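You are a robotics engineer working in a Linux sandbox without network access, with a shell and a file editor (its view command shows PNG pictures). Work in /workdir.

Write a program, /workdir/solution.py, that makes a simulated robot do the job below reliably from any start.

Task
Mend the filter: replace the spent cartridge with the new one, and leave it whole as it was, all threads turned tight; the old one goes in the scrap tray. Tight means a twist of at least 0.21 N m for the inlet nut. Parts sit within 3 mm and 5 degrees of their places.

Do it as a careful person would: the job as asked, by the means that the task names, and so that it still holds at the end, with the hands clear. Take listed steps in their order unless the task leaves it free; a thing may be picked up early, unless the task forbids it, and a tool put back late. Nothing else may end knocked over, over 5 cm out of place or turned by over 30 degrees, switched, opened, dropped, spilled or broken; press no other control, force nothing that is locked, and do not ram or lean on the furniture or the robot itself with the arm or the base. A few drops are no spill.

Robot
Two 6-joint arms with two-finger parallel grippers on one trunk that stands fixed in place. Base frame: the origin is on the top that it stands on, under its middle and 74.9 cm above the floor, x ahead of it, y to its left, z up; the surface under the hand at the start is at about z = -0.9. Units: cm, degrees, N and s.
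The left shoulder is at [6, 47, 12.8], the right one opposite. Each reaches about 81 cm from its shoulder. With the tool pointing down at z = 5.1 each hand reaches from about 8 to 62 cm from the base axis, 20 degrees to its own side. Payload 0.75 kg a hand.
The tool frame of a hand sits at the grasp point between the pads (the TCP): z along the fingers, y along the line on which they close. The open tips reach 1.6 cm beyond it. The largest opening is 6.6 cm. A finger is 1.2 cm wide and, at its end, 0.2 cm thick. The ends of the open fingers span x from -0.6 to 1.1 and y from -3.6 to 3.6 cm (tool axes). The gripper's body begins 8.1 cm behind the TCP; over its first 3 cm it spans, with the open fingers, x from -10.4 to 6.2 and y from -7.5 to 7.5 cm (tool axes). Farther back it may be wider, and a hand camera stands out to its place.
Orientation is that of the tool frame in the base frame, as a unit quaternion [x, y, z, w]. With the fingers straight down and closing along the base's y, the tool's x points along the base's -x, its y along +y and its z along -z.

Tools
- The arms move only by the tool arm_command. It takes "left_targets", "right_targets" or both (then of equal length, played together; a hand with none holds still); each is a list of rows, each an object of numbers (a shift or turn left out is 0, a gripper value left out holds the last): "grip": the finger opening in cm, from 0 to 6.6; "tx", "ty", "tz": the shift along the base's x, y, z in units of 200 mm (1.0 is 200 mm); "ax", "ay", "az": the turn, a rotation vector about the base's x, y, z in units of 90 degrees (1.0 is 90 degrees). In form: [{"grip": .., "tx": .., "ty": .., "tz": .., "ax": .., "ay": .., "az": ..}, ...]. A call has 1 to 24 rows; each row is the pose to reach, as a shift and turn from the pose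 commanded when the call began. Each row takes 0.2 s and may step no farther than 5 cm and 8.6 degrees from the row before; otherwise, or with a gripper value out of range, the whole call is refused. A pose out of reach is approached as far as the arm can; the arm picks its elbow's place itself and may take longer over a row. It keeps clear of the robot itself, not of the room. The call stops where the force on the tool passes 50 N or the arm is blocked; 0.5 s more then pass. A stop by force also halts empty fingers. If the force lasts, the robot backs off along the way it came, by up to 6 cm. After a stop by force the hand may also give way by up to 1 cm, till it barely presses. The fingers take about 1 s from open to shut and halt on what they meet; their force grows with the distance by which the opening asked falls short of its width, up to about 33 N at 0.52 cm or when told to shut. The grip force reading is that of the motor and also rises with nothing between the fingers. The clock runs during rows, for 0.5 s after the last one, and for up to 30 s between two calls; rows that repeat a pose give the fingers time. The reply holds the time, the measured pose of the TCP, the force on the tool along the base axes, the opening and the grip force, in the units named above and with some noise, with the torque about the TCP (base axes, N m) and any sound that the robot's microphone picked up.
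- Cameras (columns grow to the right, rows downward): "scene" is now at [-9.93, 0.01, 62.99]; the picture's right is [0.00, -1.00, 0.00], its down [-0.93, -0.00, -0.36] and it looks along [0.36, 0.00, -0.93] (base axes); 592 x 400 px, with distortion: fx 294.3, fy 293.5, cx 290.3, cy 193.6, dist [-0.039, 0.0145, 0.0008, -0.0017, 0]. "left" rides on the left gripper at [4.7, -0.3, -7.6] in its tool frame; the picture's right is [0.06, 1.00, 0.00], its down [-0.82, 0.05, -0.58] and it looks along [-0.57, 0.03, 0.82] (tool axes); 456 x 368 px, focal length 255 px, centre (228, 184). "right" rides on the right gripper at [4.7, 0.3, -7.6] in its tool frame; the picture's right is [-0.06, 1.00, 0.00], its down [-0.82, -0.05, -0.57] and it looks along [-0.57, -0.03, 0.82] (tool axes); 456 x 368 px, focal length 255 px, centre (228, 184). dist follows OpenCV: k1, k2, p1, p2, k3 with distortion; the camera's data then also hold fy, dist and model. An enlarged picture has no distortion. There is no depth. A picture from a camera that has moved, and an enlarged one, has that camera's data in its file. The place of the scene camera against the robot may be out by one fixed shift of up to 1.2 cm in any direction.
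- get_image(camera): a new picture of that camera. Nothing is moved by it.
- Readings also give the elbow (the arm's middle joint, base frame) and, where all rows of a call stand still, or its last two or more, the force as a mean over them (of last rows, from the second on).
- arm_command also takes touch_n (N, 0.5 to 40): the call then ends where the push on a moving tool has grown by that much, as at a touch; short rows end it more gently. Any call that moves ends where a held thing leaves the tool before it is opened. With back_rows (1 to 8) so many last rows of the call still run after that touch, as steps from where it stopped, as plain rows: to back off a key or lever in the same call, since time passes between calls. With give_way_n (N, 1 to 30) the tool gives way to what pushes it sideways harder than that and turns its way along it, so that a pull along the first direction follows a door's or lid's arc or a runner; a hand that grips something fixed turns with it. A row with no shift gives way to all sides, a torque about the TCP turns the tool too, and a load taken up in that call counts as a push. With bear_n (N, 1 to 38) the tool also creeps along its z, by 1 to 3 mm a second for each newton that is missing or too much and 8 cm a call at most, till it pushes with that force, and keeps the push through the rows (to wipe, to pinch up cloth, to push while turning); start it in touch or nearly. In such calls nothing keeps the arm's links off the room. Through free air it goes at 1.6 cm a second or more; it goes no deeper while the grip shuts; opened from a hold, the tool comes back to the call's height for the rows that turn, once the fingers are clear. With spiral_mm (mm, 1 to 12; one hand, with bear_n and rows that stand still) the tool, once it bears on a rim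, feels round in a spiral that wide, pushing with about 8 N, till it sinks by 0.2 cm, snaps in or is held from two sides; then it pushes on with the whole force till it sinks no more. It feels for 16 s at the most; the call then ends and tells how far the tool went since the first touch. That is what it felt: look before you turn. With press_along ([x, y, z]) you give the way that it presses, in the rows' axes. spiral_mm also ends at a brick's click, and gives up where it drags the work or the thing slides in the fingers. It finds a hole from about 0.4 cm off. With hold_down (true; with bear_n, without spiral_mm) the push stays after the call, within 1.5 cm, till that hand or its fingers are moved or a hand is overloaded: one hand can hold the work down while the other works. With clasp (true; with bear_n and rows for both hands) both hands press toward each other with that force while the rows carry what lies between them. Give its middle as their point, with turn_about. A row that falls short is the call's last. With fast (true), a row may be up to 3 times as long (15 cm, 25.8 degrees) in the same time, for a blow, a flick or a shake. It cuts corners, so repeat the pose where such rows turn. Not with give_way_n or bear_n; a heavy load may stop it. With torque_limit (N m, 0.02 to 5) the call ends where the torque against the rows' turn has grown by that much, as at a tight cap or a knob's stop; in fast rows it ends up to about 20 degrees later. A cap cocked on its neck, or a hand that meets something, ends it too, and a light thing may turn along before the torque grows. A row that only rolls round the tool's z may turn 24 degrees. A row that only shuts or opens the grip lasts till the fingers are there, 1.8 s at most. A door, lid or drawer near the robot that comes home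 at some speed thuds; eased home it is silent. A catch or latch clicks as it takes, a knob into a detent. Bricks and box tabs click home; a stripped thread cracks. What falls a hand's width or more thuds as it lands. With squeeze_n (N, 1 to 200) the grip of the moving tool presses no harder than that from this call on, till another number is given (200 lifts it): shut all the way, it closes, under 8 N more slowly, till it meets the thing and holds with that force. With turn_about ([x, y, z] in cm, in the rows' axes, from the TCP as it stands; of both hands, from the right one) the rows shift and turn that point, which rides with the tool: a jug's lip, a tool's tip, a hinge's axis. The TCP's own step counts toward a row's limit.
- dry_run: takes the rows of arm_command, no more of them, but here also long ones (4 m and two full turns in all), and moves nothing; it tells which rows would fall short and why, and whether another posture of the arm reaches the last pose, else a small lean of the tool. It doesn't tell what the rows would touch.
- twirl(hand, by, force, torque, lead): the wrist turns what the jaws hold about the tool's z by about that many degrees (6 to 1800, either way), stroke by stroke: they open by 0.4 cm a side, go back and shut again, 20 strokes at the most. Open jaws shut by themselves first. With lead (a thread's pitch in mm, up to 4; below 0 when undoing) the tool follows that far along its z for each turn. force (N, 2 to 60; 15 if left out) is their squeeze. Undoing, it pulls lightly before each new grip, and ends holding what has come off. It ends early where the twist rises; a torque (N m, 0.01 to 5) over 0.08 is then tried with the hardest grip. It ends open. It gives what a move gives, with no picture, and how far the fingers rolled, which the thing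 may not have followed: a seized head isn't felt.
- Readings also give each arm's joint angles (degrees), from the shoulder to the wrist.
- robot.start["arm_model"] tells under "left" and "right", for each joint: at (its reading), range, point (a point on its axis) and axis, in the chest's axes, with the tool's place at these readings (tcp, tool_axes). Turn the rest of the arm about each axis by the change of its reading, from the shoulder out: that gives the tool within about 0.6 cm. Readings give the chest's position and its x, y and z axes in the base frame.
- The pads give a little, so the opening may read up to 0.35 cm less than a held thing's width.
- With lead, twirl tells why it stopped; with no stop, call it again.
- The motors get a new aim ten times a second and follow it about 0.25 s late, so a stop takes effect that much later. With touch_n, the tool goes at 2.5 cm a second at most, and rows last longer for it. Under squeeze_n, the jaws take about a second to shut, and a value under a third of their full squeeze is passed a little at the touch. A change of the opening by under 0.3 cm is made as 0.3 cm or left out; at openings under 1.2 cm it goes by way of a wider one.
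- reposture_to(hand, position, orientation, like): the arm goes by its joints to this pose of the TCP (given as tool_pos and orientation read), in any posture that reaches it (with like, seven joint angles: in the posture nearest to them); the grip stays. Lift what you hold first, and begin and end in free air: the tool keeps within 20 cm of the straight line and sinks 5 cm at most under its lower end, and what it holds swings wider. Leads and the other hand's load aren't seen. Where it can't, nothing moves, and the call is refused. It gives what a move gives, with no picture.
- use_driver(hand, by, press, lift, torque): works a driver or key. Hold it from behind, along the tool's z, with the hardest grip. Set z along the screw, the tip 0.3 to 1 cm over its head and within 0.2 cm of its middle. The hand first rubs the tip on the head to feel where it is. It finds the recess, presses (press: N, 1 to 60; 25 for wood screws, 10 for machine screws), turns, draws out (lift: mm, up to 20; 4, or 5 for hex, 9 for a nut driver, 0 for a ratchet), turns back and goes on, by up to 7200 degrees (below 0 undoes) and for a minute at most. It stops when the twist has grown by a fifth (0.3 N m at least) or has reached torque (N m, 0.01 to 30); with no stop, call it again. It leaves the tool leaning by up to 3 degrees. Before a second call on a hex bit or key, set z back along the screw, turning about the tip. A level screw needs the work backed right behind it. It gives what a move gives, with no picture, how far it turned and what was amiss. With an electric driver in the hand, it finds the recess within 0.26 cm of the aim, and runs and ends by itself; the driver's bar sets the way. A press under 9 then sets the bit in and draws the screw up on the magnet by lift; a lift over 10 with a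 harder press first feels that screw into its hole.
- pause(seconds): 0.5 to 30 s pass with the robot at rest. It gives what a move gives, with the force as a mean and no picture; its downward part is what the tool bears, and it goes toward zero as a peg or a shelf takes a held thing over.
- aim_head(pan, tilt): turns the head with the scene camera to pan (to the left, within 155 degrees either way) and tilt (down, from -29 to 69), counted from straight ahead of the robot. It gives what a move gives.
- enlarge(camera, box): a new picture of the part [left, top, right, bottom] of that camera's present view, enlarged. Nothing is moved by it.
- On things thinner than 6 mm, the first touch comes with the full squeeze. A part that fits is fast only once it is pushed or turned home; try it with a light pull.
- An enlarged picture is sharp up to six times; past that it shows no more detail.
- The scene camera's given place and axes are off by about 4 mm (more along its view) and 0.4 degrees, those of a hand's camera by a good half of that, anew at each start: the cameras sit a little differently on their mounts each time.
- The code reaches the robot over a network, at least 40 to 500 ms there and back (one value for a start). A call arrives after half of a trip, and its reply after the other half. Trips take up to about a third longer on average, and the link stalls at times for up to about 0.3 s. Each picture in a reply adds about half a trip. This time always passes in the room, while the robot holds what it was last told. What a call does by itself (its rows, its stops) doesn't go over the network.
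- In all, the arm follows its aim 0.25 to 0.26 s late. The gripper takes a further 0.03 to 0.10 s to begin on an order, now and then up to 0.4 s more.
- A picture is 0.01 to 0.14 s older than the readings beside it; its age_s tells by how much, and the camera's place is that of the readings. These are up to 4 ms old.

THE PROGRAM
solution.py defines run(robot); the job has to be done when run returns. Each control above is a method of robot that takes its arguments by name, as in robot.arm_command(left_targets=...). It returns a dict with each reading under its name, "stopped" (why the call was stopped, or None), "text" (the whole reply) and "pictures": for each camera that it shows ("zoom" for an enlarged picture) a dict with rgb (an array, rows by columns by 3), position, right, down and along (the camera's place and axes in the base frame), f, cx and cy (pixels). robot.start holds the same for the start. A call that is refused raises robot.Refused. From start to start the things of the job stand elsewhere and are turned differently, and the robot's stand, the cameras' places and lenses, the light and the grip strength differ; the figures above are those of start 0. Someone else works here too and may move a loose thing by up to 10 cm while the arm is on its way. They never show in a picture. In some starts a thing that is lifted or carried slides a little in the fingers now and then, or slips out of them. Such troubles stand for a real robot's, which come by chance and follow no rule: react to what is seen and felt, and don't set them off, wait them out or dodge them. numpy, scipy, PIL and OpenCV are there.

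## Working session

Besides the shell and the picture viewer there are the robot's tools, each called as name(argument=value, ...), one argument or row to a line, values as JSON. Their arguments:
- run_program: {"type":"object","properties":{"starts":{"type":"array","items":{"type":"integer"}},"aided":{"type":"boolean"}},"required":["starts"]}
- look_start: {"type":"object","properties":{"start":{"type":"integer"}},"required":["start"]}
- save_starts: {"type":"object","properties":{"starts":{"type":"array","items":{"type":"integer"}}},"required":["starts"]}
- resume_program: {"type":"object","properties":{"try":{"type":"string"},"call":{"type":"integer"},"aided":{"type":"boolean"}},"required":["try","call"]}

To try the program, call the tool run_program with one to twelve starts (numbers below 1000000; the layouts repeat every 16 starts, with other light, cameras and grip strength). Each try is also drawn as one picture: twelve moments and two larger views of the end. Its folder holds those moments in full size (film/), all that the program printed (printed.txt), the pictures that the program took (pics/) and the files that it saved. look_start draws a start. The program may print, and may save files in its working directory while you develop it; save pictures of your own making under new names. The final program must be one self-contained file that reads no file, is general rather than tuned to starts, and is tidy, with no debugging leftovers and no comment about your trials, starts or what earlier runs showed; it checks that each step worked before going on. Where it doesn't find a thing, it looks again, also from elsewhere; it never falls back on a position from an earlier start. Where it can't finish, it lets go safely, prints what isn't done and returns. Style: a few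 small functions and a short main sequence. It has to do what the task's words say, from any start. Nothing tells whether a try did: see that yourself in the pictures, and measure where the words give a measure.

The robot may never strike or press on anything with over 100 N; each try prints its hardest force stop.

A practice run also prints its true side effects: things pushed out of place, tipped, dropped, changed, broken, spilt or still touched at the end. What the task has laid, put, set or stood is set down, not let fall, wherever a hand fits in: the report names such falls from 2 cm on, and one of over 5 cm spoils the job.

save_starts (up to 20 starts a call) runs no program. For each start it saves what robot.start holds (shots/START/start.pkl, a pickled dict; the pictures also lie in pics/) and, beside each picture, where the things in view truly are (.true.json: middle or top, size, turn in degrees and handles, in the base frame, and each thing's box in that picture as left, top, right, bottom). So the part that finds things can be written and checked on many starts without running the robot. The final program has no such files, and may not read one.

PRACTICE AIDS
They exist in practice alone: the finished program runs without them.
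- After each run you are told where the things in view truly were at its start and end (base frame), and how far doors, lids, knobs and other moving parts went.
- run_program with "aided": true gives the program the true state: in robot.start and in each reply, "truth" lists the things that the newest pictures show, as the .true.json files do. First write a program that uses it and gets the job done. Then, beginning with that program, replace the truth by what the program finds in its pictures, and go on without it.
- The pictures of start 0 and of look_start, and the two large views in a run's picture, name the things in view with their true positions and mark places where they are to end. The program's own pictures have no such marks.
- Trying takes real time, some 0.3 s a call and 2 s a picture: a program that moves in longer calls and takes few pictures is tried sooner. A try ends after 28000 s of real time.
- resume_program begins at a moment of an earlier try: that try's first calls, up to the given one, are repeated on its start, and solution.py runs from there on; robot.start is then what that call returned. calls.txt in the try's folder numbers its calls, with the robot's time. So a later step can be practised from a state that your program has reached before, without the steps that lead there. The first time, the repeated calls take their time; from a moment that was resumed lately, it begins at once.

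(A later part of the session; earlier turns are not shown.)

View /workdir/pics/m.png

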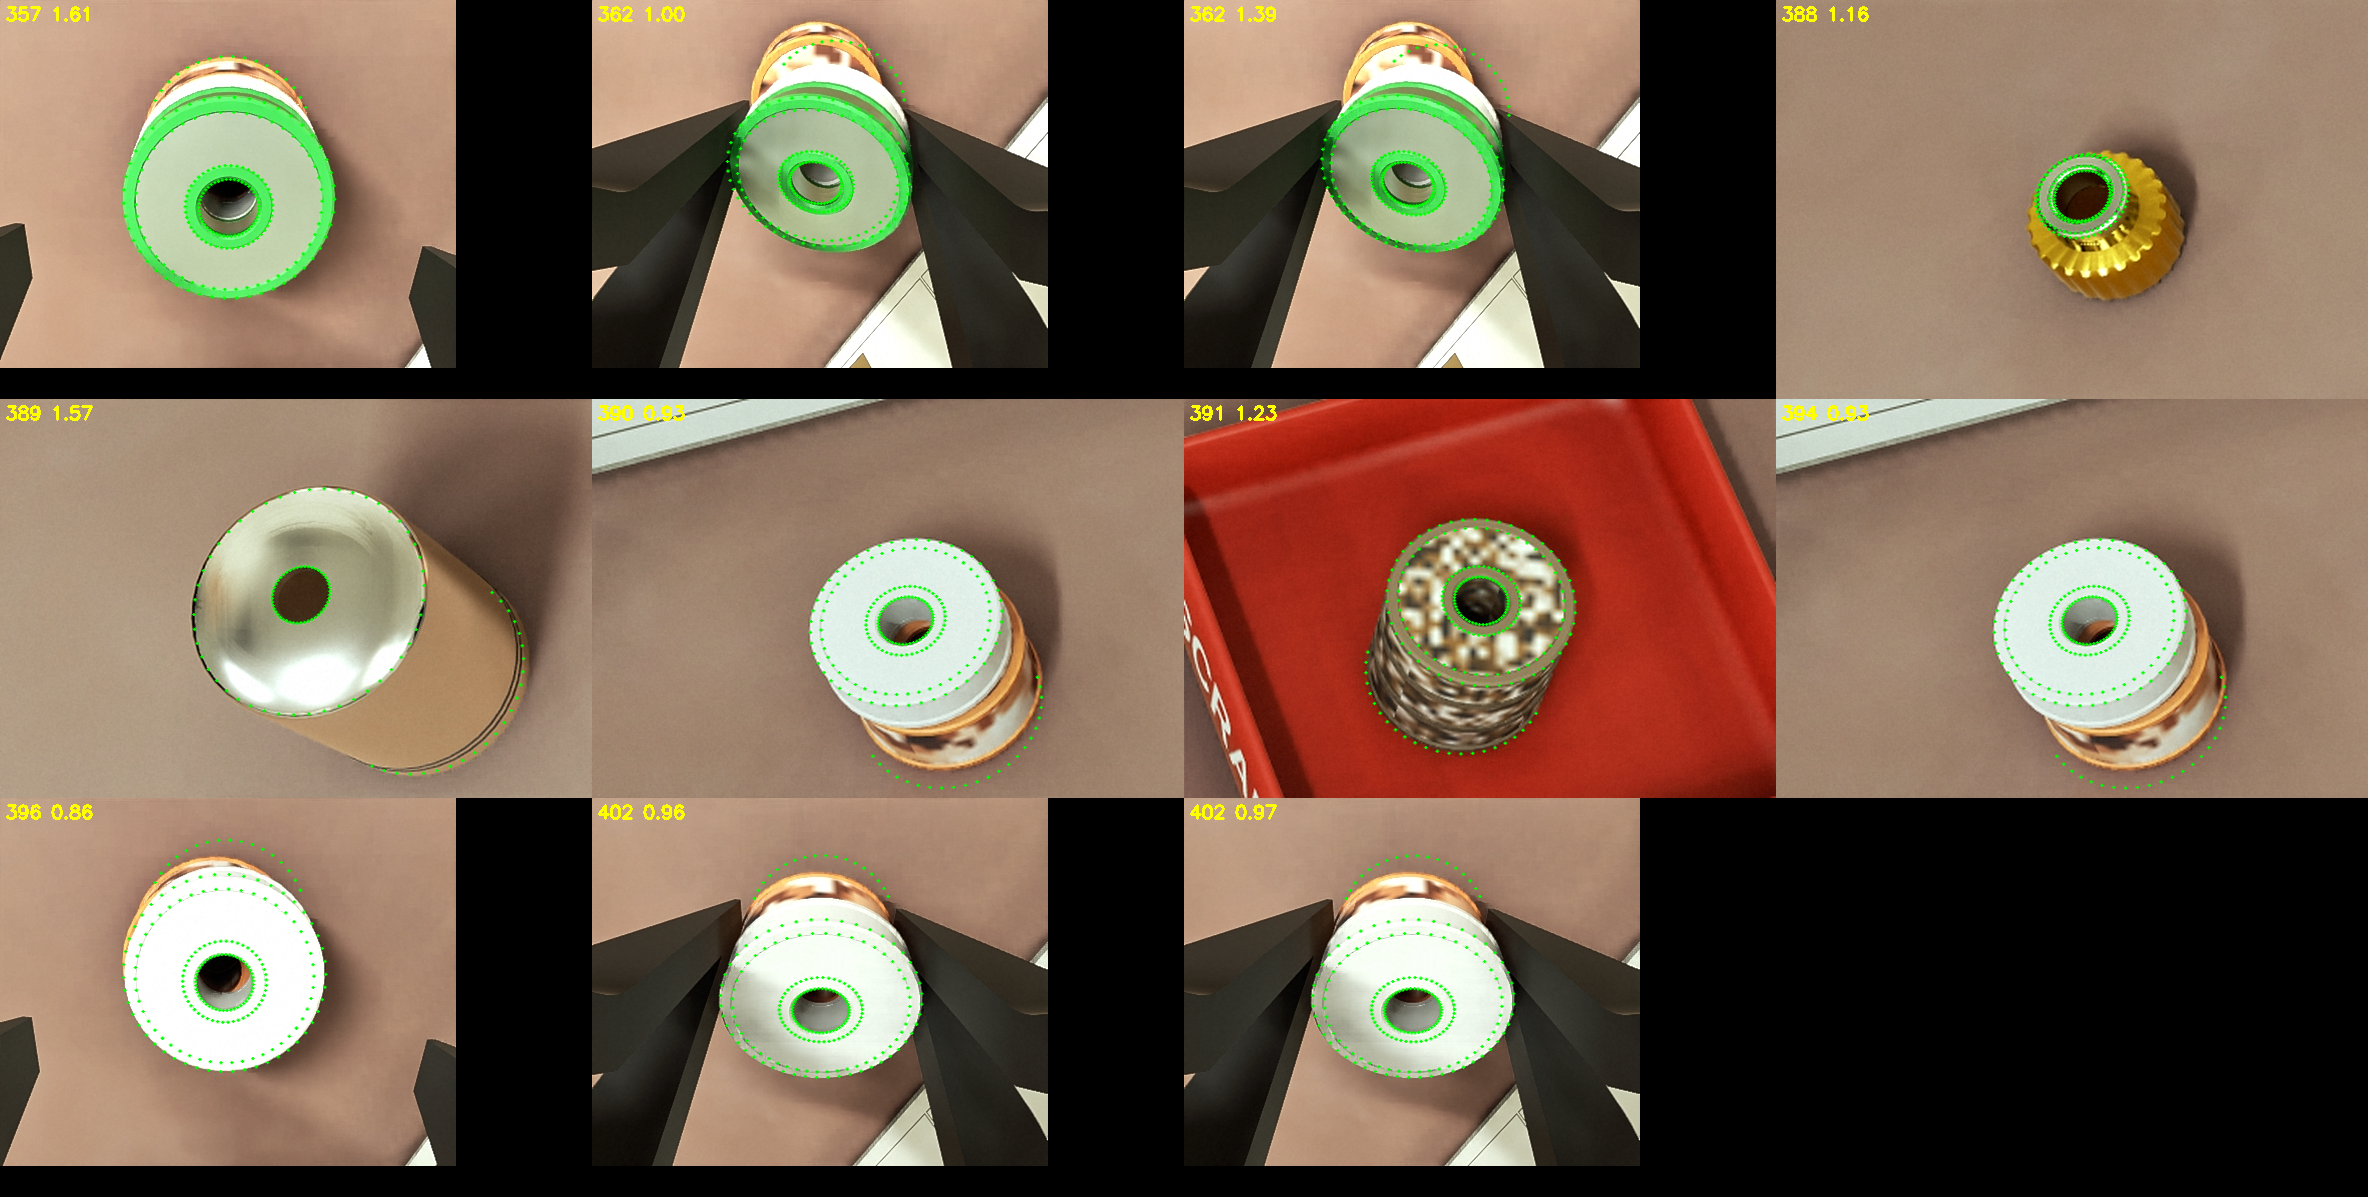

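```bash
cd /workdir/dev; wc -l a_base.py b_arm.py c_pic.py d_rim.py e_scene.py f_room.py g_job.py; cat g_job.py
```

```text
   48 a_base.py
  241 b_arm.py
   86 c_pic.py
   61 d_rim.py
   80 e_scene.py
  152 f_room.py
  579 g_job.py
 1247 total
# ---------------------------------------------------------------- the job

SPIGOT = [(0.99, -0.075), (0.913, 0), (0.67, 0), (0.595, -0.075)]
BORE = [(1.45, 0), (0.55, 0)]
DOME = [(0.62, 0), (2.5, -0.53), (2.53, -8.9)]
MOUTH = [(2.53, 0), (2.3, 0), (2.5, -8.4)]
PILE = [(2.1, -0.05), (1.85, 0), (0.87, 0), (0.6, 0), (2.1, -3.9)]
DRUM = [(2.1, -0.05), (1.85, 0), (0.87, 0), (0.6, 0), (2.1, -3.55)]
ROD = 13.9       # height of the filter's rod over the table
SEEN = 0.45      # the least score of a part's circles in a picture that shows it
TIGHT = 0.45     # N m of twist for the nut, as read with the wrist's friction
SPREAD = np.array([1.0, 0.4, 0.4, 2.5, 2.5, 2.5, 0.2, 0.2, 0.2, 0.2, 0.2, 0.2])   # of an arm's errors
ASIDE, TRAY, FILTER = "set aside", "put in the scrap tray", "fitted to the filter"


class Job:
    def __init__(self, robot):
        self.robot, self.random = robot, np.random.default_rng(0)
        self.arms = [Arm(robot, "left"), Arm(robot, "right")]
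        self.nut = Part("inlet nut", SPIGOT, BORE, 1.5, 2.42, 15.35, 0.45, 0.35, colour=yellowness)
        self.housing = Part("housing", DOME, MOUTH, 2.53, 8.9, 12.85, 1.7, 1.2)
        self.pile = Part("pile of rings", PILE, PILE, 2.1, 3.9, 12.2, 1.8, 0.35)
        self.spent = Part("spent cartridge", DRUM, DRUM, 2.1, 3.55, 8.3, 0.9, None, (0, 12, 24))
        self.new = Part("new cartridge", DRUM, DRUM, 2.1, 3.55, 8.3, 0.9, 0.8, (0, 12, 24), blueness)
        self.room = Room([self.nut, self.housing, self.pile, self.spent, self.new])
        self.shift = np.zeros(3)      # of the scene camera from its given place
        self.worker = None            # the arm that works on the filter

    # ---- finding things

    def scene(self, pan=0):
        """A picture of the scene camera, with the hands out of its way."""
        self.clear_away()
        self.robot.aim_head(pan=pan, tilt=69)
        return Picture(self.robot.get_image(camera="scene")["pictures"]["scene"], shift=self.shift)

    def sightings(self, near):
        """Pictures from more and more places: from the head first, then from the hands over this place."""
        for pan in (0, 60, -60):
            yield self.scene(pan)
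        for arm in sorted(self.arms, key=lambda arm: not arm.calibrated) if self.worker else []:
            self.clear_away()
            for pose in self.views(arm, np.r_[near[:2], self.room.table + 13], 4):
                self.go(arm, pose)
                yield Picture(self.robot.get_image(camera=arm.name)["pictures"][arm.name], arm)

    def seek(self, name, near, find):
        """Looks from one place after another till a picture shows the thing."""
        if not any(find(picture) for picture in self.sightings(near)):
            raise Trouble(f"the {name} is nowhere to be seen")

    def spot(self, picture, part, height):
        """The part's top as this picture's camera sees it: where it was, near there, or where its colour is."""
        room, guesses = self.room, []
        if part.top is not None:
            guesses += [(part.top, 1.2), (np.r_[part.top[:2], height], 11)]
        if part.colour:
            pixels = peaks(cv2.GaussianBlur(part.colour(picture.rgb), (0, 0), 4), 3)
            guesses += [(guess, 2.5) for guess in picture.points(pixels, height)] if len(pixels) else []
        others = [other.top for other in room.parts if other is not part and other.top is not None]
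        others += [] if room.rod is None else [np.r_[room.rod[:2], room.table + 5]]
        for guess, reach in guesses:
            zoom = picture.enlarge(self.robot, guess[None], reach + 3.5)
            alike = [top for top in others if not (room.on_rod(top) and room.on_rod(guess))]
            top, _, quality = fit_rims(zoom, part.rims, guess, reach, 0.045 * norm(guess - zoom.place), ignore=alike)
            note("spot", part.name, reach, top, top - guess, quality)
            if guess is part.top and quality > SEEN:
                return top
            if quality > 1.5 * SEEN and (not self.worker or room.distance(picture.level(top, height), [part, "tray"]) > -0.5):
                return top
        return None

    def locate(self, picture, part):
        """Updates the part's place if the picture shows it elsewhere; tells whether it shows it at all."""
        height = self.room.table + part.height
        top = self.spot(picture, part, height)
        if top is None:
            return False
        if self.room.on_rod(top):
            part.top = np.r_[self.room.rod[:2], max(top[2], part.seat[2])]
        elif part.top is None or norm(picture.level(top, part.top[2]) - part.top) > 0.9:
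            part.top = picture.level(top, height)
            note("LOCATED", part.name, part.top)
        return True

    def locate_tray(self, picture):
        tray = find_tray(picture, self.room.table)
        self.room.tray = tray or self.room.tray
        return tray is not None

    def survey(self):
        """Finds the tray and the loose parts anew; gives the picture."""
        scene = self.scene()
        self.locate_tray(scene)
        for part in self.room.parts:
            if not self.room.on_rod(part.top) and all(arm.load is not part for arm in self.arms):
                self.locate(scene, part)
        return scene

    def chart(self, nut_top, scale):
        """Sets out the room from the place and the size of the nut on the whole filter."""
        room, scene = self.room, self.scene()
        for part in room.parts:
            part.resize(scale)
        room.table = nut_top[2] - self.nut.level
        room.rod = np.r_[nut_top[:2], room.table + ROD * scale]
        for part in room.parts:
            part.seat = np.r_[nut_top[:2], room.table + part.level]
            part.top = None if part is self.new else part.seat
        room.leaflet, room.bare = find_leaflet(scene, room.table), bare_table(scene, room.table)
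        self.locate_tray(scene)
        note("chart", scale, self.shift, room.table, room.tray and room.tray[0])

    def locate_filter(self, scene):
        """Finds the filter by its nut, and calibrates the nearer arm and the scene camera on it."""
        nut, height = self.nut, self.room.table + self.nut.level
        seen = self.spot(scene, nut, height)
        if seen is None:
            return False
        self.chart(scene.level(seen, height), nut.scale)
        arm = min(self.arms, key=lambda arm: norm(arm.shoulder - seen))
        try:
            scale = self.calibrate(arm, nut, 0.8)
        except Missed:
            return False
        self.worker, self.shift = arm, nut.top - scene.place - (seen - scene.place) * scale / nut.scale
        self.chart(nut.top, scale)
        return True

    def views(self, arm, point, count, least_tilt=-18):
        """Free poses, as unlike as can be and the farthest first, from which the hand camera sees the point."""
        views = self.random.uniform([-3, -1.5, 4, -100, least_tilt, -16], [0, 1.5, 11, 100, 36, 16], (1500, 6))
        poses = np.column_stack([np.tile(point, (len(views), 1)), views[:, 3:]])
        poses[:, :3] -= (arm.axes_at(poses) @ views[:, :3, None])[..., 0]
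        gap = self.room.clearance(arm, poses)
        free = gap > np.clip(np.sort(gap)[-100], 1, 3)
        note("views", free.sum(), np.sort(gap)[-100])
        if free.sum() < count:
            return []
        marks, poses = views[free] * [3, 3, 4, 0.3, 1, 1], poses[free]
        chosen = [np.argmin(norm(marks - [0, 0, 44, 0, 0, 0]))]
        while len(chosen) < count:
            chosen.append(norm(marks[:, None] - marks[chosen]).min(1).argmax())
        return poses[chosen[:1] + sorted(chosen[1:], key=lambda index: -marks[index, 2])]

    def calibrate(self, arm, part, doubt):
        """Finds the arm's errors and the part's place from many views of its top; gives the part's scale."""
        guess, values, pictures, seen = part.top, np.r_[arm.errors, part.top, part.scale], [], []

        def measure(picture, reach):
            top, _, quality = fit_rims(picture, part.model[0] * values[15], values[12:15], reach, reach)
            note("view", top - values[12:15], quality)
            return (top - picture.place) @ picture.axes / values[15], quality

        def misses(values):
            for picture in pictures:
                picture.calibrate(values[:12])
            thought = np.array([(values[12:15] - picture.place) @ picture.axes for picture in pictures])
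            scales = norm(thought) / norm(np.array(seen))
            grown = (guess[2] - self.room.table) * (values[15] / part.scale - 1) * UP
            return np.r_[(thought / scales[:, None] - seen).ravel() / 0.015, (scales / values[15] - 1) / 0.005,
                         values[:12] / SPREAD, (values[12:15] - guess - grown) / doubt, (values[15] - part.scale) / 0.04]

        for number, pose in enumerate(self.views(arm, guess, 12)):
            if number > 2 * len(pictures) + 1:
                break
            self.go(arm, pose)
            reach = 3.2 if len(pictures) < 4 else 1.5
            picture = arm.snap(part.ends(values[12:15]), part.rims[:, 0].max() + reach)
            sight, quality = measure(picture, reach)
            if quality > SEEN:
                pictures.append(picture)
                seen.append(sight)
                values = least_squares(misses, values, loss="soft_l1", f_scale=3).x
                arm.adopt(values[:12])
        if len(pictures) >= 8:
            seen[:] = [measure(picture, 0.4)[0] for picture in pictures]
            values = least_squares(misses, values, loss="cauchy", f_scale=3).x
            note("calibrate", arm.name, values, "\n   ", norm(misses(values)[:3 * len(seen)].reshape(-1, 3)))
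            if np.sort(norm(misses(values)[:3 * len(seen)].reshape(-1, 3)))[7] < 4:
                arm.adopt(values[:12])
                part.top, arm.calibrated = values[12:15], True
                return values[15]
        arm.adopt(np.zeros(12))
        raise Missed(f"the views of the {part.name} do not agree")

    def look(self, arm, part, reach=1.2, depth=0.8):
        """Finds the part's top with the hand camera."""
        picture = arm.snap(part.ends(part.top), part.rims[:, 0].max() + reach + 0.3)
        top, _, quality = fit_rims(picture, part.rims, part.top, reach, depth)
        note("look", part.name, top, top - part.top, quality)
        if quality < SEEN:
            raise Missed(f"the {part.name} is not where it was")
        part.top = top

    def look_in_hand(self, arm):
        """Finds how the held part sits in the fingers; tells how far it has slid out since the last look."""
        part, (place, R) = arm.load, arm.frame()
        top, axis = arm.held_top(), R @ arm.held[1]
        picture = arm.snap(part.ends(top, axis), part.rims[:, 0].max() + 1.2)
        fits = [fit_rims(picture, part.rims, top - slide * axis, reach, 1.5 * reach, tilt, axis)
                for slide, reach, tilt in ((0, 0.7, 6), (1.4, 1.2, 12))]
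        now, axis_now, quality = max(fits, key=lambda fit: fit[2])
        note("in hand", part.name, (now - top) @ R, np.degrees((axis_now - axis) @ R), quality, rim_scores(picture, edge_field(picture), part.rims[-1:], now[None], axis_now[None], 72), arm.width)
        if quality < SEEN:
            return np.inf
        arm.held = (now - place) @ R, axis_now @ R
        return (top - now) @ axis

    # ---- taking and putting

    def go(self, arm, pose, *onward):
        arm.move(*self.room.route(arm, pose), *onward, step=2 if arm.load else 3)

    def clear_away(self, but=None):
        for arm in self.arms:
            if arm is not but and norm(arm.pose[:3] - arm.home[:3]) > 5:
                self.go(arm, arm.home)

    def sweep(self, arm, pose, skip):
        """The widest range of rolls that is free at this pose."""
        rolls = np.arange(-150, 151, 10.0)
        poses = np.tile(pose, (len(rolls), 1))
        poses[:, 3] = rolls
        gap = self.room.clearance(arm, poses, skip, 5)
        short, long = (ndimage.minimum_filter1d(gap, count, mode="constant").max() for count in (5, 12))
        labels, _ = ndimage.label(gap >= min(short, np.clip(long, 1.5, 2.7)))
        free = rolls[labels == 1 + np.bincount(labels)[1:].argmax()]
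        note("sweep", free[0], free[-1], short, long)
        return free[0], free[-1]

    def close_on(self, arm, part, axis=UP):
        place, R = arm.frame()
        arm.grip(0)
        note("grasp", part.name, arm.where() - arm.pose, arm.width, 2 * part.radius)
        if abs(arm.width + 0.15 - 2 * part.radius) > 0.5:
            raise Missed(f"the fingers did not close on the {part.name}")
        arm.held = (part.top - place) @ R, axis @ R

    def take(self, arm, part, pose):
        """Comes down on the part, takes it and lifts it free."""
        room = self.room
        self.clear_away(but=arm)
        if not arm.calibrated:
            self.calibrate(arm, part, 0.4)
        screwed = part is self.nut and room.on_rod(part.top)
        if screwed:
            pose[3], end = self.sweep(arm, pose, room.around(part.top))
        above = part.depth + TIP + 2.5
        self.go(arm, pose + max(above, room.headroom(pose) + TIP - pose[2]) * RISE, pose + above * RISE)
        self.look(arm, part)
        pose = np.r_[part.top - part.depth * UP, pose[3:]]
        arm.move(pose + (above - 1) * RISE, pose, step=1.5)
        arm.settle(0.06 if screwed else 0.15)
        self.close_on(arm, part)
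        if screwed:
            self.unscrew(arm, pose[3], end)
        self.lift(arm, part)

    def lift(self, arm, part):
        """Lifts the part a little and then free; puts it back if it has slid in the fingers."""
        pose, origin = arm.pose, part.top
        arm.load, part.top = part, None
        arm.move(pose + 3 * RISE, step=0.6)
        if not part.slack or self.look_in_hand(arm) < part.slack:
            return arm.move(pose + self.room.rise(part, origin) * RISE, step=1)
        arm.move(pose + 2.6 * RISE, free=False)
        arm.lower(pose[2])
        arm.grip(2 * part.radius + 1.4)
        arm.load, part.top = None, origin
        if part is self.pile and not self.room.on_rod(origin):
            self.square_up(arm, part, pose)
        raise Missed(f"the {part.name} slid in the fingers")

    def square_up(self, arm, part, pose):
        """Squeezes a pile from all sides, so that its rings line up."""
        for roll in np.clip(pose[3] + np.array([0, 80, 0, -60]), *self.sweep(arm, pose, [part])):
            arm.move(np.r_[pose[:3], roll, pose[4:]])
            arm.grip(0)
            arm.grip(2 * part.radius + 1.4)

    def release(self, arm, part):
        part.top, arm.load = arm.held_top(), None
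        arm.grip(2 * part.radius + 1.4)
        arm.draw_up(part.top[2] + 2.5)
        arm.grip(OPEN)
        self.look(arm, part)
        arm.draw_up(self.room.headroom(arm.pose))

    def set_down(self, arm, put):
        """Stands the held part on the table or in the tray."""
        part = arm.load
        top = put[:3] + part.depth * UP
        self.go(arm, arm.pose_for(top + 5 * UP, put[3]))
        unsure = self.look_in_hand(arm) == np.inf
        pose = arm.pose_for(top, put[3])
        arm.move(pose + (4.2 if unsure or self.room.in_tray(top) else 1) * RISE, step=1.5)
        if not arm.lower(pose[2] - 2) or arm.height() > pose[2] + (3 if unsure else 1.5):
            raise Missed(f"the {part.name} did not come to stand where it should")
        note("down", part.name, arm.where() - pose)
        self.release(arm, part)

    def thread(self, arm, roll, deep):
        """Lowers the held part over the rod till its top rests this deep, feeling round where it catches."""
        part, rod = arm.load, self.room.rod
        back = (arm.shoulder - rod) * [1, 1, 0]
        self.go(arm, arm.pose_for(rod + 4 * back / norm(back) + (part.height + 2.5) * UP, roll))
        if self.look_in_hand(arm) == np.inf:
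            raise Missed(f"the {part.name} does not sit right in the fingers")
        meets = self.pile.top[2] if part is self.housing else rod[2]
        pose = arm.pose_for(np.r_[rod[:2], meets + part.height + 1.2], roll)
        arm.move(arm.pose_for(rod + (part.height + 2) * UP, roll), pose, step=1)
        arm.settle()
        tries = 0
        while tries < 20 and arm.lower(arm.pose_for(part.seat, roll)[2] - 1):
            note("thread", part.name, arm.where() - pose, arm.held_top()[2] - deep)
            if tries % 4 == 1:
                self.look_in_hand(arm)
                pose = arm.pose_for(np.r_[rod[:2], arm.held_top()[2] + 0.6], roll)
            if arm.held_top()[2] < deep:
                return
            if not tries or arm.height() < pose[2] - 1.1:
                pose, tries = np.r_[pose[:2], arm.height() + 0.6, pose[3:]], 0
            tries += 1
            arm.move(arm.pose + 0.5 * RISE, free=False)
            beside = pose + np.r_[spiral(tries), 0, 0, 0]
            arm.move(beside + 0.2 * RISE, beside - 0.1 * RISE, free=False)
        raise Missed(f"the {part.name} does not go down to its place")

    def fit(self, arm, roll):
        """Puts the held part in its place in the filter."""
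        part, room = arm.load, self.room
        if part is self.nut:
            end, roll = self.sweep(arm, arm.pose_for(part.seat, 0), room.around(part.seat))
            self.thread(arm, roll, room.rod[2] + part.height + 0.8)
            self.engage(arm, roll)
            self.screw(arm, roll, end)
        else:
            self.thread(arm, roll, part.seat[2] + 0.45)
        self.release(arm, part)
        note("seated", part.name, part.top - part.seat)
        if part.top[2] > part.seat[2] + 0.3:
            raise Missed(f"the {part.name} stands too high in the filter")
        if part is self.pile and part.top[2] < self.new.top[2] + part.height - 0.55:
            raise Trouble("a ring of the pile is lost")

    # ---- a part that has fallen

    def find_fallen(self, part, before):
        """Top and axis of the part, from close looks at whatever is new on the table; None if it is not there."""
        room = self.room
        for place in newcomers(before, self.scene(), room.table + part.radius)[:3]:
            foot = place - part.radius * UP
            arm = min(self.arms, key=lambda arm: (not arm.calibrated, norm(arm.shoulder - place)))
            if room.distance(place, [part, "tray"]) > -1:
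                guess, part.top = part.top, foot + part.height * UP
                for pose in self.views(arm, place, 12, 12):
                    self.go(arm, pose)
                    top, axis, quality = fit_fallen(arm.snap(place[None], part.height / 2 + 4), part, foot)
                    note("fallen", part.name, place, top, axis, quality)
                    if quality > 2 * SEEN:
                        return top, axis
                part.top = guess
        return None

    def turns(self, part, top, axis):
        """Ways to give a fallen part a quarter turn, or to lay it where there is room for that, with their costs."""
        room = self.room
        middle, yaw = top - (part.depth + 0.9) * axis, np.degrees(np.arctan2(axis[1], axis[0]))
        spots, crowding = room.spots(part)
        for arm in (arm for arm in self.arms if arm.calibrated):
            for side, first, last in ((180, 50, -40), (0, -40, 50), (180, 0, 50), (0, 0, -40)):
                roll = (yaw + side - arm.heading(middle) + 180) % 360 - 180
                place = middle - 1.2 * arm.axes_at(np.r_[middle, roll, first, 0])[:, 2]
                picks, cost = room.holds(arm, part, [place + part.depth * UP], [first], [roll])
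                puts, costs = room.holds(arm, part, spots, [last])
                costs = cost[0] + costs[0] + crowding + 50 * (first == 0)
                put = puts[0, costs.argmin()] * [1, 1, 1, 1, first != 0, 1]
                rest = part.height - part.depth - 0.9 if first and axis[2] > -0.7 else part.radius
                put[2] = room.table + rest + 1.2 * np.cos(np.radians(put[4]))
                yield costs.min(), arm, picks[0, 0], put, top, axis

    def stand_up(self, part, top, axis):
        """Takes a fallen part with a slanted hand, and sets it down with the hand slanted the other way."""
        if axis[2] > 0.7 or part is self.spent and self.room.in_tray(top):
            part.top = top
            return
        options = list(self.turns(part, top, axis))
        if part in (self.new, self.spent):      # a cartridge is alike at both ends
            options += self.turns(part, top - part.height * axis, -axis)
        cost, arm, pick, put, top, axis = min(options, key=lambda option: option[0])
        note("plan turn", part.name, np.array([option[0] for option in options]), arm.name, pick, put)
        if cost == np.inf:
            raise Trouble(f"no hand can get at the fallen {part.name}")
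        above = (part.height / 2 + 4) * RISE
        self.clear_away(but=arm)
        self.go(arm, pick + above)
        arm.move(pick, step=1.5)
        arm.settle(0.15)
        part.top = top
        self.close_on(arm, part, axis)
        arm.load, part.top = part, None
        arm.move(pick + above, step=1)
        self.go(arm, put + above)
        arm.move(put + 1.5 * RISE, step=1.5)
        arm.lower(put[2] - 1)
        note("stood", arm.where() - put)
        self.release(arm, part)

    # ---- the nut

    def regrip(self, arm, roll):
        """Lets go of the nut, rolls back and takes it anew at the height where it now is."""
        nut = self.nut
        nut.top, arm.load = arm.held_top(), None
        arm.ease()
        arm.grip(2 * nut.radius + 1.4)
        arm.roll(roll, 22)
        self.look(arm, nut, 0.5, 0.6)
        arm.move(np.r_[self.room.rod[:2], nut.top[2] - nut.depth, roll, 0, 0])
        arm.settle()
        self.close_on(arm, nut)

    def unscrew(self, arm, start, end):
        """Undoes the nut stroke by stroke, till it follows a light pull."""
        for _ in range(int(4000 / (end - start))):
            arm.roll(end)
            if arm.pull():
                return
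            self.regrip(arm, start)
        raise Missed("the nut does not come off")

    def engage(self, arm, roll):
        """Turns the nut a little on the rod's tip, here and there, till the thread holds it against a light pull."""
        top = middle = np.r_[self.room.rod[:2], arm.held_top()[2]]
        for tries in range(16):
            self.nut.top, arm.load = top, None
            arm.move(arm.pose_for(top - 0.25 * UP, roll), arm.pose_for(top - 0.25 * UP, roll - 35), free=False)
            if not arm.pull():
                return
            note("NOT ENGAGED", tries)
            self.nut.top, arm.load, top = None, self.nut, middle + spiral(tries)
            self.look_in_hand(arm)
            arm.move(arm.pose_for(top + 0.8 * UP, roll))
            arm.settle()
            arm.lower(arm.pose[2] - 1.5)
            top[2] = arm.held_top()[2]
        raise Missed("the nut does not take the thread")

    def screw(self, arm, start, end):
        """Turns the nut down stroke by stroke, and then tight in small steps."""
        self.regrip(arm, start)
        for _ in range(int(4500 / (start - end))):
            arm.move(arm.pose - 0.25 * RISE, free=False)
            free = True
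            while free and arm.pose[3] > end:
                free = arm.roll(max(end, arm.pose[3] - 115), 5, torque_limit=0.22) and arm.twist < 0.25
                note("wind", arm.pose[3], arm.push, arm.twist)
            self.regrip(arm, start)
            twists = []
            while not free and len(twists) < 16 and max(twists, default=0) < TIGHT:
                arm.roll(arm.pose[3] - 2.5)
                twists.append(arm.twist)
            if twists and twists[-1] > 0.75 * TIGHT:
                note("tight", np.array(twists))
                return
        raise Missed("the nut does not get tight")

    # ---- planning

    def plan(self, part, goal):
        """The arm and its poses to take and to put the part, and whether that is the goal or a stop on the way."""
        room, options = self.room, []
        arms = self.arms if len(part.tilts) > 1 else [self.worker]
        spots, crowding = room.spots(part)
        stops = {arm: room.holds(arm, part, spots) for arm in arms}
        ends, onward = {}, np.maximum(norm(spots - self.worker.shoulder) - norm(room.rod - self.worker.shoulder), 0) / 4
        if goal != ASIDE:
            top = part.seat if goal == FILTER else room.tray[0] + part.height * UP
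            ends = {arm: room.holds(arm, part, [top]) for arm in (arms if goal == TRAY else [self.worker])}
            onward = 5 + np.min([(stops[arm][1] + cost).min(0) for arm, (_, cost) in ends.items()], 0)
        for arm in arms:
            picks, first = room.holds(arm, part, [part.top])
            choices = [(stops[arm][0], stops[arm][1] + crowding + onward, goal == ASIDE)]
            for puts, cost, final in choices + ([(*ends[arm], True)] if arm in ends else []):
                tilt, index = np.unravel_index((first + cost).argmin(), cost.shape)
                options.append(((first + cost).min(), arm, picks[tilt, 0], puts[tilt, index], final))
        best = min(options, key=lambda option: option[0])
        note("plan", part.name, np.array([option[0] for option in options]), best[1].name, *best[2:])
        if best[0] == np.inf:
            raise Trouble(f"no hand can get at the {part.name}")
        return best[1:]

    def back_off(self):
        """Raises the hands from where a step went amiss, and takes note of a part that has left the fingers."""
        for arm in self.arms:
            part = arm.load
            if part and arm.width < 2 * part.radius - 1:
                top = arm.held_top()
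                arm.load, part.top = None, part.seat if self.room.on_rod(top) else np.r_[top[:2], self.room.table + part.height]
            if arm.load:
                arm.move(arm.pose + max(self.room.rise(part, arm.held_top()), 0) * RISE, step=1)
            elif norm(arm.pose[:3] - arm.home[:3]) > 5:
                arm.grip(OPEN)
                arm.draw_up(np.clip(arm.pose[2] + 4.5, self.room.headroom(arm.pose), self.nut.seat[2] + 3.5))

    def empty_hands(self):
        for arm in self.arms:
            if arm.load:
                spots, crowding = self.room.spots(arm.load)
                puts, cost = self.room.holds(arm, arm.load, spots)
                tilt = np.abs(np.array(arm.load.tilts) - arm.pose_for(spots[0], 0)[4]).argmin()
                self.set_down(arm, puts[tilt, (cost[tilt] + crowding).argmin()])

    def find(self, part, before):
        """Finds the part anew, and stands it up if it has fallen since the picture from before."""
        if self.locate(self.scene(), part):
            return
        fallen = self.find_fallen(part, before)
        if fallen:
            self.stand_up(part, *fallen)
        else:
            self.seek(part.name, self.room.rod if part.top is None else part.top, lambda picture: self.locate(picture, part))

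    def bring(self, part, goal):
        """Carries the part to its goal, and begins anew where that goes amiss."""
        miss = before = None
        for _ in range(10):
            try:
                if miss:
                    self.back_off()
                scene = self.survey()
                before = before or scene
                self.empty_hands()
                if miss or part.top is None:
                    self.find(part, before)
                if goal == TRAY and self.room.tray is None:
                    self.seek("scrap tray", -self.room.rod, self.locate_tray)
                if goal == TRAY and self.room.in_tray(part.top) or goal == ASIDE and not self.room.on_rod(part.top):
                    return
                miss = None
                arm, pick, put, final = self.plan(part, goal)
                self.take(arm, part, pick)
                if final and goal == FILTER:
                    return self.fit(arm, put[3])
                self.set_down(arm, put)
                if final:
                    return
            except Missed as error:
                miss = error
                note("MISSED", miss)
        raise Trouble(miss or f"the {part.name} is out of reach")

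    def give_up(self):
        """Sets down what the hands hold and takes them out of the way."""
        for step in (self.back_off, self.empty_hands, self.clear_away):
            try:
                step()
            except (Trouble, self.robot.Refused) as trouble:
                print(f"While letting go, {trouble}.")


def run(robot):
    job = Job(robot)
    steps = [(job.nut, ASIDE), (job.housing, ASIDE), (job.pile, ASIDE), (job.spent, TRAY), (job.new, FILTER),
             (job.pile, FILTER), (job.housing, FILTER), (job.nut, FILTER), (job.spent, TRAY)]
    try:
        for arm in job.arms:
            arm.start_out()
        job.seek("filter", None, job.locate_filter)
        while steps:
            job.bring(*steps[0])
            steps.pop(0)
        print("The filter is mended.")
    except (Trouble, robot.Refused) as trouble:
        print(f"Stopped, as {trouble}. Not done:", "; ".join(f"{part.name} {goal}" for part, goal in steps[:-1] or steps))
        job.give_up()
```

```bash
cd /workdir/dev; cat a_base.py b_arm.py; cat build.sh final.sh
```

```text
"""Replaces the spent cartridge of the filter and puts the filter together again."""
import cv2
import numpy as np
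from scipy import ndimage
from scipy.optimize import least_squares
from scipy.spatial.transform import Rotation

UP = np.array([0.0, 0.0, 1.0])
OPEN = 6.6        # widest opening of the fingers
TIP = 1.6         # how far the fingertips reach beyond the TCP
RISE = np.eye(6)[2]           # 1 cm up, as a change of a pose
JOINTS = [0, 1, 3, 4, 5, 6]   # the joints that an arm really has


class Trouble(Exception):
    """A step that cannot be finished."""


class Missed(Trouble):
    """A step that went amiss and is worth another try."""


def turn(vector):
    """Rotation matrix of a rotation vector in degrees."""
    return cv2.Rodrigues(np.radians(np.asarray(vector, float)))[0]


def turn_of(matrix):
    """Rotation vector in degrees of a rotation matrix."""
    return Rotation.from_matrix(matrix).as_rotvec(degrees=True)


def norm(vector):
    return np.linalg.norm(vector, axis=-1)


def spiral(number):
    """The sideways shift of a try with this number, on a spiral that begins anew after ten tries."""
    return turn(137 * number * UP) @ [0.09 * (number % 10) ** 0.5, 0, 0]


def across(axis):
    """Two unit vectors square to an axis and to each other."""
    first = np.cross(axis, [0, 1, 1])
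    first /= norm(first)[..., None]
    return first, np.cross(axis, first)


# ---------------------------------------------------------------- the arms

class Arm:
    """One arm, with its joint offsets and its joint friction made up for.

    A pose is [x, y, z, roll, tilt, lean]: the true place of the TCP, the hand's turn about the
    vertical from the line shoulder-TCP, and its tilts from straight down, forward and sideways.
    """

    def __init__(self, robot, name):
        self.robot, self.name = robot, name
        model = robot.start["arm_model"][name]
        chest = np.array(robot.start["chest position"])
        self.zero = np.array(model["at"])[JOINTS]
        self.points = np.array(model["point"])[JOINTS] + chest
        self.axes = np.array(model["axis"])[JOINTS]
        self.axes /= norm(self.axes)[:, None]
        self.tool = (np.array(model["tcp"]) + chest,
                     Rotation.from_matrix(np.array(model["tool_axes"]).T).as_matrix())
        self.shoulder = self.points[1]
        self.home = np.array([27, 42 * np.sign(self.shoulder[1]), 33, 0, 0, 0])   # out of the scene camera's way
        self.errors = np.zeros(12)    # joint offsets, then shift and turn of the camera on its mount
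        self.play = np.array([0.18, 0.78, 0.45, 0.2, 0.22, 0.22])   # lag of each joint by friction
        self.bias = np.array([0, -0.9, -0.2, 0, 0, 0])   # lag of each joint by weight
        self.way = np.zeros(6)        # the way that each joint last moved
        self.caution = 0              # room that it is given on top, once it has been stopped
        self.calibrated = False
        self.load, self.held = None, None     # the part in the fingers; its top and axis in the tool's frame
        self.read(robot.start)
        self.sync()
        camera, (place, R) = Picture(robot.start["pictures"][name], self), self.reading
        self.camera = camera, (camera.place - place) @ R, R.T @ camera.axes

    def forward(self, joints):
        """Place and axes of the tool, and the Jacobian, at these joint angles."""
        R, shift, axes, points = np.eye(3), np.zeros(3), [], []
        for axis, point, angle in zip(self.axes, self.points, joints - self.zero):
            axes.append(R @ axis)
            points.append(R @ point + shift)
            R = R @ turn(axis * angle)
            shift = points[-1] - R @ point
        place, axes = R @ self.tool[0] + shift, np.array(axes)
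        return place, R @ self.tool[1], np.vstack([np.radians(np.cross(axes, place - points)).T, axes.T])

    def inverse(self, place, R, joints):
        for _ in range(30):
            now, R_now, jacobian = self.forward(joints)
            miss = np.r_[place - now, turn_of(R @ R_now.T)]
            if np.abs(miss).max() < 1e-3:
                return joints
            step = np.linalg.lstsq(jacobian, miss, rcond=1e-4)[0]
            joints = joints + step / max(1, np.abs(step).max() / 20)
        raise Trouble(f"the {self.name} hand cannot reach {np.round(place, 1)}")

    def correct(self, joints, place, R, offsets):
        """Where a frame on the hand truly is, from where it is read."""
        read, R_read, _ = self.forward(joints)
        true, R_true, _ = self.forward(joints + offsets)
        change = R_true @ R_read.T
        return true + change @ (place - read), change @ R

    def heading(self, place):
        return np.degrees(np.arctan2(place[..., 1] - self.shoulder[1], place[..., 0] - self.shoulder[0]))

    def axes_at(self, pose):
        angles = np.stack([self.heading(pose) + pose[..., 3], 180 - pose[..., 4], pose[..., 5]], -1)
        return Rotation.from_euler("ZYX", angles, degrees=True).as_matrix()

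    def read(self, reply):
        self.reply = reply
        self.joints = np.array(reply[self.name + "_joint angles"])[JOINTS]
        self.width = reply[self.name + "_grip_width"]
        self.push, self.twist = reply[self.name + "_force"][2], reply[self.name + "_torque"][2]
        self.reading = (np.array(reply[self.name + "_tool_pos"]),
                        Rotation.from_quat(reply[self.name + "_orientation"]).as_matrix())

    def frame(self):
        """True place and axes of the tool."""
        return self.correct(self.joints, *self.reading, self.errors[:6])

    def height(self):
        return self.frame()[0][2]

    def where(self):
        """True pose of the tool."""
        place, R = self.frame()
        a, b, c = Rotation.from_matrix(R @ turn([0, 180, 0])).as_euler("ZYX", degrees=True)
        return np.r_[place, (a - self.heading(place) + 180) % 360 - 180, -b, -c]

    def adopt(self, errors):
        self.errors = errors
        self.pose = self.where()

    def sync(self):
        """Takes the present reading as the commanded pose."""
        self.aim, self.wanted, self.pose = self.reading, self.joints, self.where()

    def send(self, joint_rows, widest=8.4, **options):
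        """Commands rows of joint angles, dividing steps that are too long; False if a torque limit ends them."""
        frames = [self.aim]
        for joints in joint_rows:
            (before, R_before), (place, R, _) = frames[-1], self.forward(joints)
            shift, spin = place - before, turn_of(R @ R_before.T)
            shares = np.linspace(0, 1, int(max(norm(shift) / 4.8, norm(spin) / widest)) + 2)[1:]
            frames += [(before + share * shift, turn(share * spin) @ R_before) for share in shares]
        for first in range(1, len(frames), 24):
            steps = [np.r_[(place - self.aim[0]) / 20, turn_of(R @ self.aim[1].T) / 90] for place, R in frames[first:first + 24]]
            rows = [dict(zip(("tx", "ty", "tz", "ax", "ay", "az"), step.tolist())) for step in steps]
            self.read(self.robot.arm_command(**{self.name + "_targets": rows}, **options))
            self.aim = frames[first + len(rows) - 1]
            stop = self.reply["stopped"] or "out of reach" in self.reply["text"] and "out of reach"
            if stop:
                self.sync()
                if "torque" in stop:
                    return False
                self.caution += 0 if "held thing" in stop else 0.6
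                raise Missed(f"the {self.name} hand did not get there ({stop})")
        return True

    def joints_for(self, pose):
        offsets = self.errors[:6]
        return self.inverse(pose[:3], self.axes_at(pose), self.wanted + offsets) - offsets

    def learn(self):
        """Updates the lags from how far the arm came to rest from where it should, in free air."""
        lag = np.clip(self.wanted - self.inverse(*self.reading, self.joints), -1.5, 1.5)
        self.bias = np.clip(self.bias + 0.5 * lag, -3, 3)
        self.play = np.clip(self.play + 0.15 * lag * self.way, 0.1, 1.6)

    def move(self, *poses, step=2.0, free=True):
        """Goes along straight lines through the poses, leading each joint by its friction."""
        rows = []
        for pose in between([self.pose, *poses], step):
            joints = self.joints_for(pose)
            self.way = np.clip(self.way + (joints - self.wanted) / 0.12, -1, 1)
            self.wanted, self.pose = joints, pose
            rows.append(joints + self.bias + self.way * self.play)
        self.send(rows)
        if free:
            self.learn()

    def settle(self, within=0.06, tries=8):
        """Comes at the pose anew, as from above, until the tool rests this close to it."""
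        lower = self.joints_for(self.pose - RISE) - self.wanted
        for _ in range(tries):
            miss = self.frame()[0] - self.pose[:3]
            if norm(miss[:2]) < within and abs(miss[2]) < 2.5 * within:
                return
            self.way = np.where(lower < 0, -1.0, 1.0)
            end = self.wanted + self.bias + self.way * self.play
            back = [2 * self.play + 0.6] * 2 + [0.7, 0.35, 0]
            self.send([end - self.way * amount for amount in back])
            self.learn()

    def ease(self):
        """Stops pushing or pulling on what holds the hand back."""
        self.pose = np.r_[self.pose[:2], self.height(), self.pose[3:]]
        self.wanted = self.joints_for(self.pose)
        self.send([self.wanted + self.bias + self.way * self.play])

    def lower(self, height, step=0.3):
        """Goes down toward this height in short steps; tells whether it came to rest on something."""
        felt = [(self.push, self.height() - self.pose[2])]
        while self.pose[2] > height:
            self.move(self.pose - step * RISE, free=False)
            felt.append((self.push, self.height() - self.pose[2]))
            push, lag = felt[-1] - np.maximum(np.min(felt[-4:], 0), [-np.inf, -0.2])
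            note("low", *felt[-1])
            if lag > 0.4 or (lag > 0.08 and push > 6):
                self.ease()
                return True
        return False

    def draw_up(self, height):
        """Raises the fingertips to this height, if they are lower."""
        if self.pose[2] < height + TIP:
            self.move(self.pose + (height + TIP - self.pose[2]) * RISE, step=1.5)

    def pull(self):
        """Pulls up lightly; tells whether what the fingers hold came along."""
        height = self.height()
        for _ in range(4):
            self.move(self.pose + 0.2 * RISE, free=False)
            note("low", self.push, self.height() - height)
            if self.push < -13 and self.height() < height + 0.08:
                break
        return self.height() > height + 0.35

    def roll(self, to, pace=15, **options):
        """Turns the last joint alone; tells whether it got there."""
        step = np.zeros(6)
        step[5] = (self.pose[3] - to) * np.sign(self.axes[5] @ self.tool[1][:, 2])
        base = self.inverse(*self.aim, self.wanted)
        count = int(abs(step[5]) / pace) + 1
        self.wanted, self.pose = self.wanted + step, np.r_[self.pose[:3], to, self.pose[4:]]
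        return self.send([base + step * (i + 1) / count for i in range(count)], 24, **options)

    def grip(self, width):
        self.read(self.robot.arm_command(**{self.name + "_targets": [{"grip": float(min(width, OPEN))}]}))

    def held_top(self):
        place, R = self.frame()
        return place + R @ self.held[0]

    def pose_for(self, top, roll):
        """The pose in which the held part stands upright with its top here."""
        offset, axis = self.held
        pose = np.r_[top, roll, np.degrees([np.arcsin(-axis[0]), np.arctan2(-axis[1], -axis[2])])]
        return np.r_[top - self.axes_at(pose) @ offset, pose[3:]]

    def snap(self, points, radius):
        """A picture of the hand camera, enlarged on balls round the points."""
        (camera, offset, axes), (place, R) = self.camera, self.frame()
        camera.place, camera.axes = place + R @ offset, R @ axes
        return camera.enlarge(self.robot, points, radius)

    def start_out(self):
        """Takes the hand from wherever it is to its home, in the usual posture."""
        inward = (self.shoulder - self.pose[:3])[:2]
        first = np.r_[self.pose[:2] + 5 * inward / norm(inward), max(self.pose[2], min(self.pose[2] + 4, 33)), self.pose[3:]]
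        self.move(first, self.home, step=3)
        pose, R = self.home, self.axes_at(self.home)
        self.read(self.robot.reposture_to(
            hand=self.name, position=pose[:3].tolist(), orientation=Rotation.from_matrix(R).as_quat().tolist(),
            like=self.reply[self.name + "_joint angles"]))
        self.sync()
        self.aim, self.way = (pose[:3], R), np.zeros(6)


def between(poses, step):
    """Poses along straight lines, at most a step or 5 degrees apart, slowing down at the end."""
    out = []
    for a, b in zip(poses, poses[1:]):
        a, b = np.asarray(a, float), np.asarray(b, float)
        angle = norm(b[3:] - a[3:]) + 3 * norm(b[:2] - a[:2]) * 0.6
        count = int(max(norm(b[:3] - a[:3]) / step, angle / 6)) + 1
        out += [a + (b - a) * i / count for i in range(1, count + 1)]
    before = out[-2] if len(out) > 1 else np.asarray(poses[0], float)
    return out[:-1] + [before + (out[-1] - before) * part for part in (0.6, 0.87, 1)]


cd /workdir/dev && cat a_base.py b_arm.py c_pic.py d_rim.py e_scene.py f_room.py g_job.py devlog.py "$@" > ../solution.py && python3 -m py_compile ../solution.py && rm -rf ../__pycache__
# the finished program: the parts without the notes
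cd /workdir/dev && cat a_base.py b_arm.py c_pic.py d_rim.py e_scene.py f_room.py g_job.py | grep -v '^ *note(' | python3 -c "import sys;print(sys.stdin.read().rstrip())" > ../solution.py && python3 -m py_compile ../solution.py && rm -rf ../__pycache__ && grep -c note ../solution.py; wc -l ../solution.py
```

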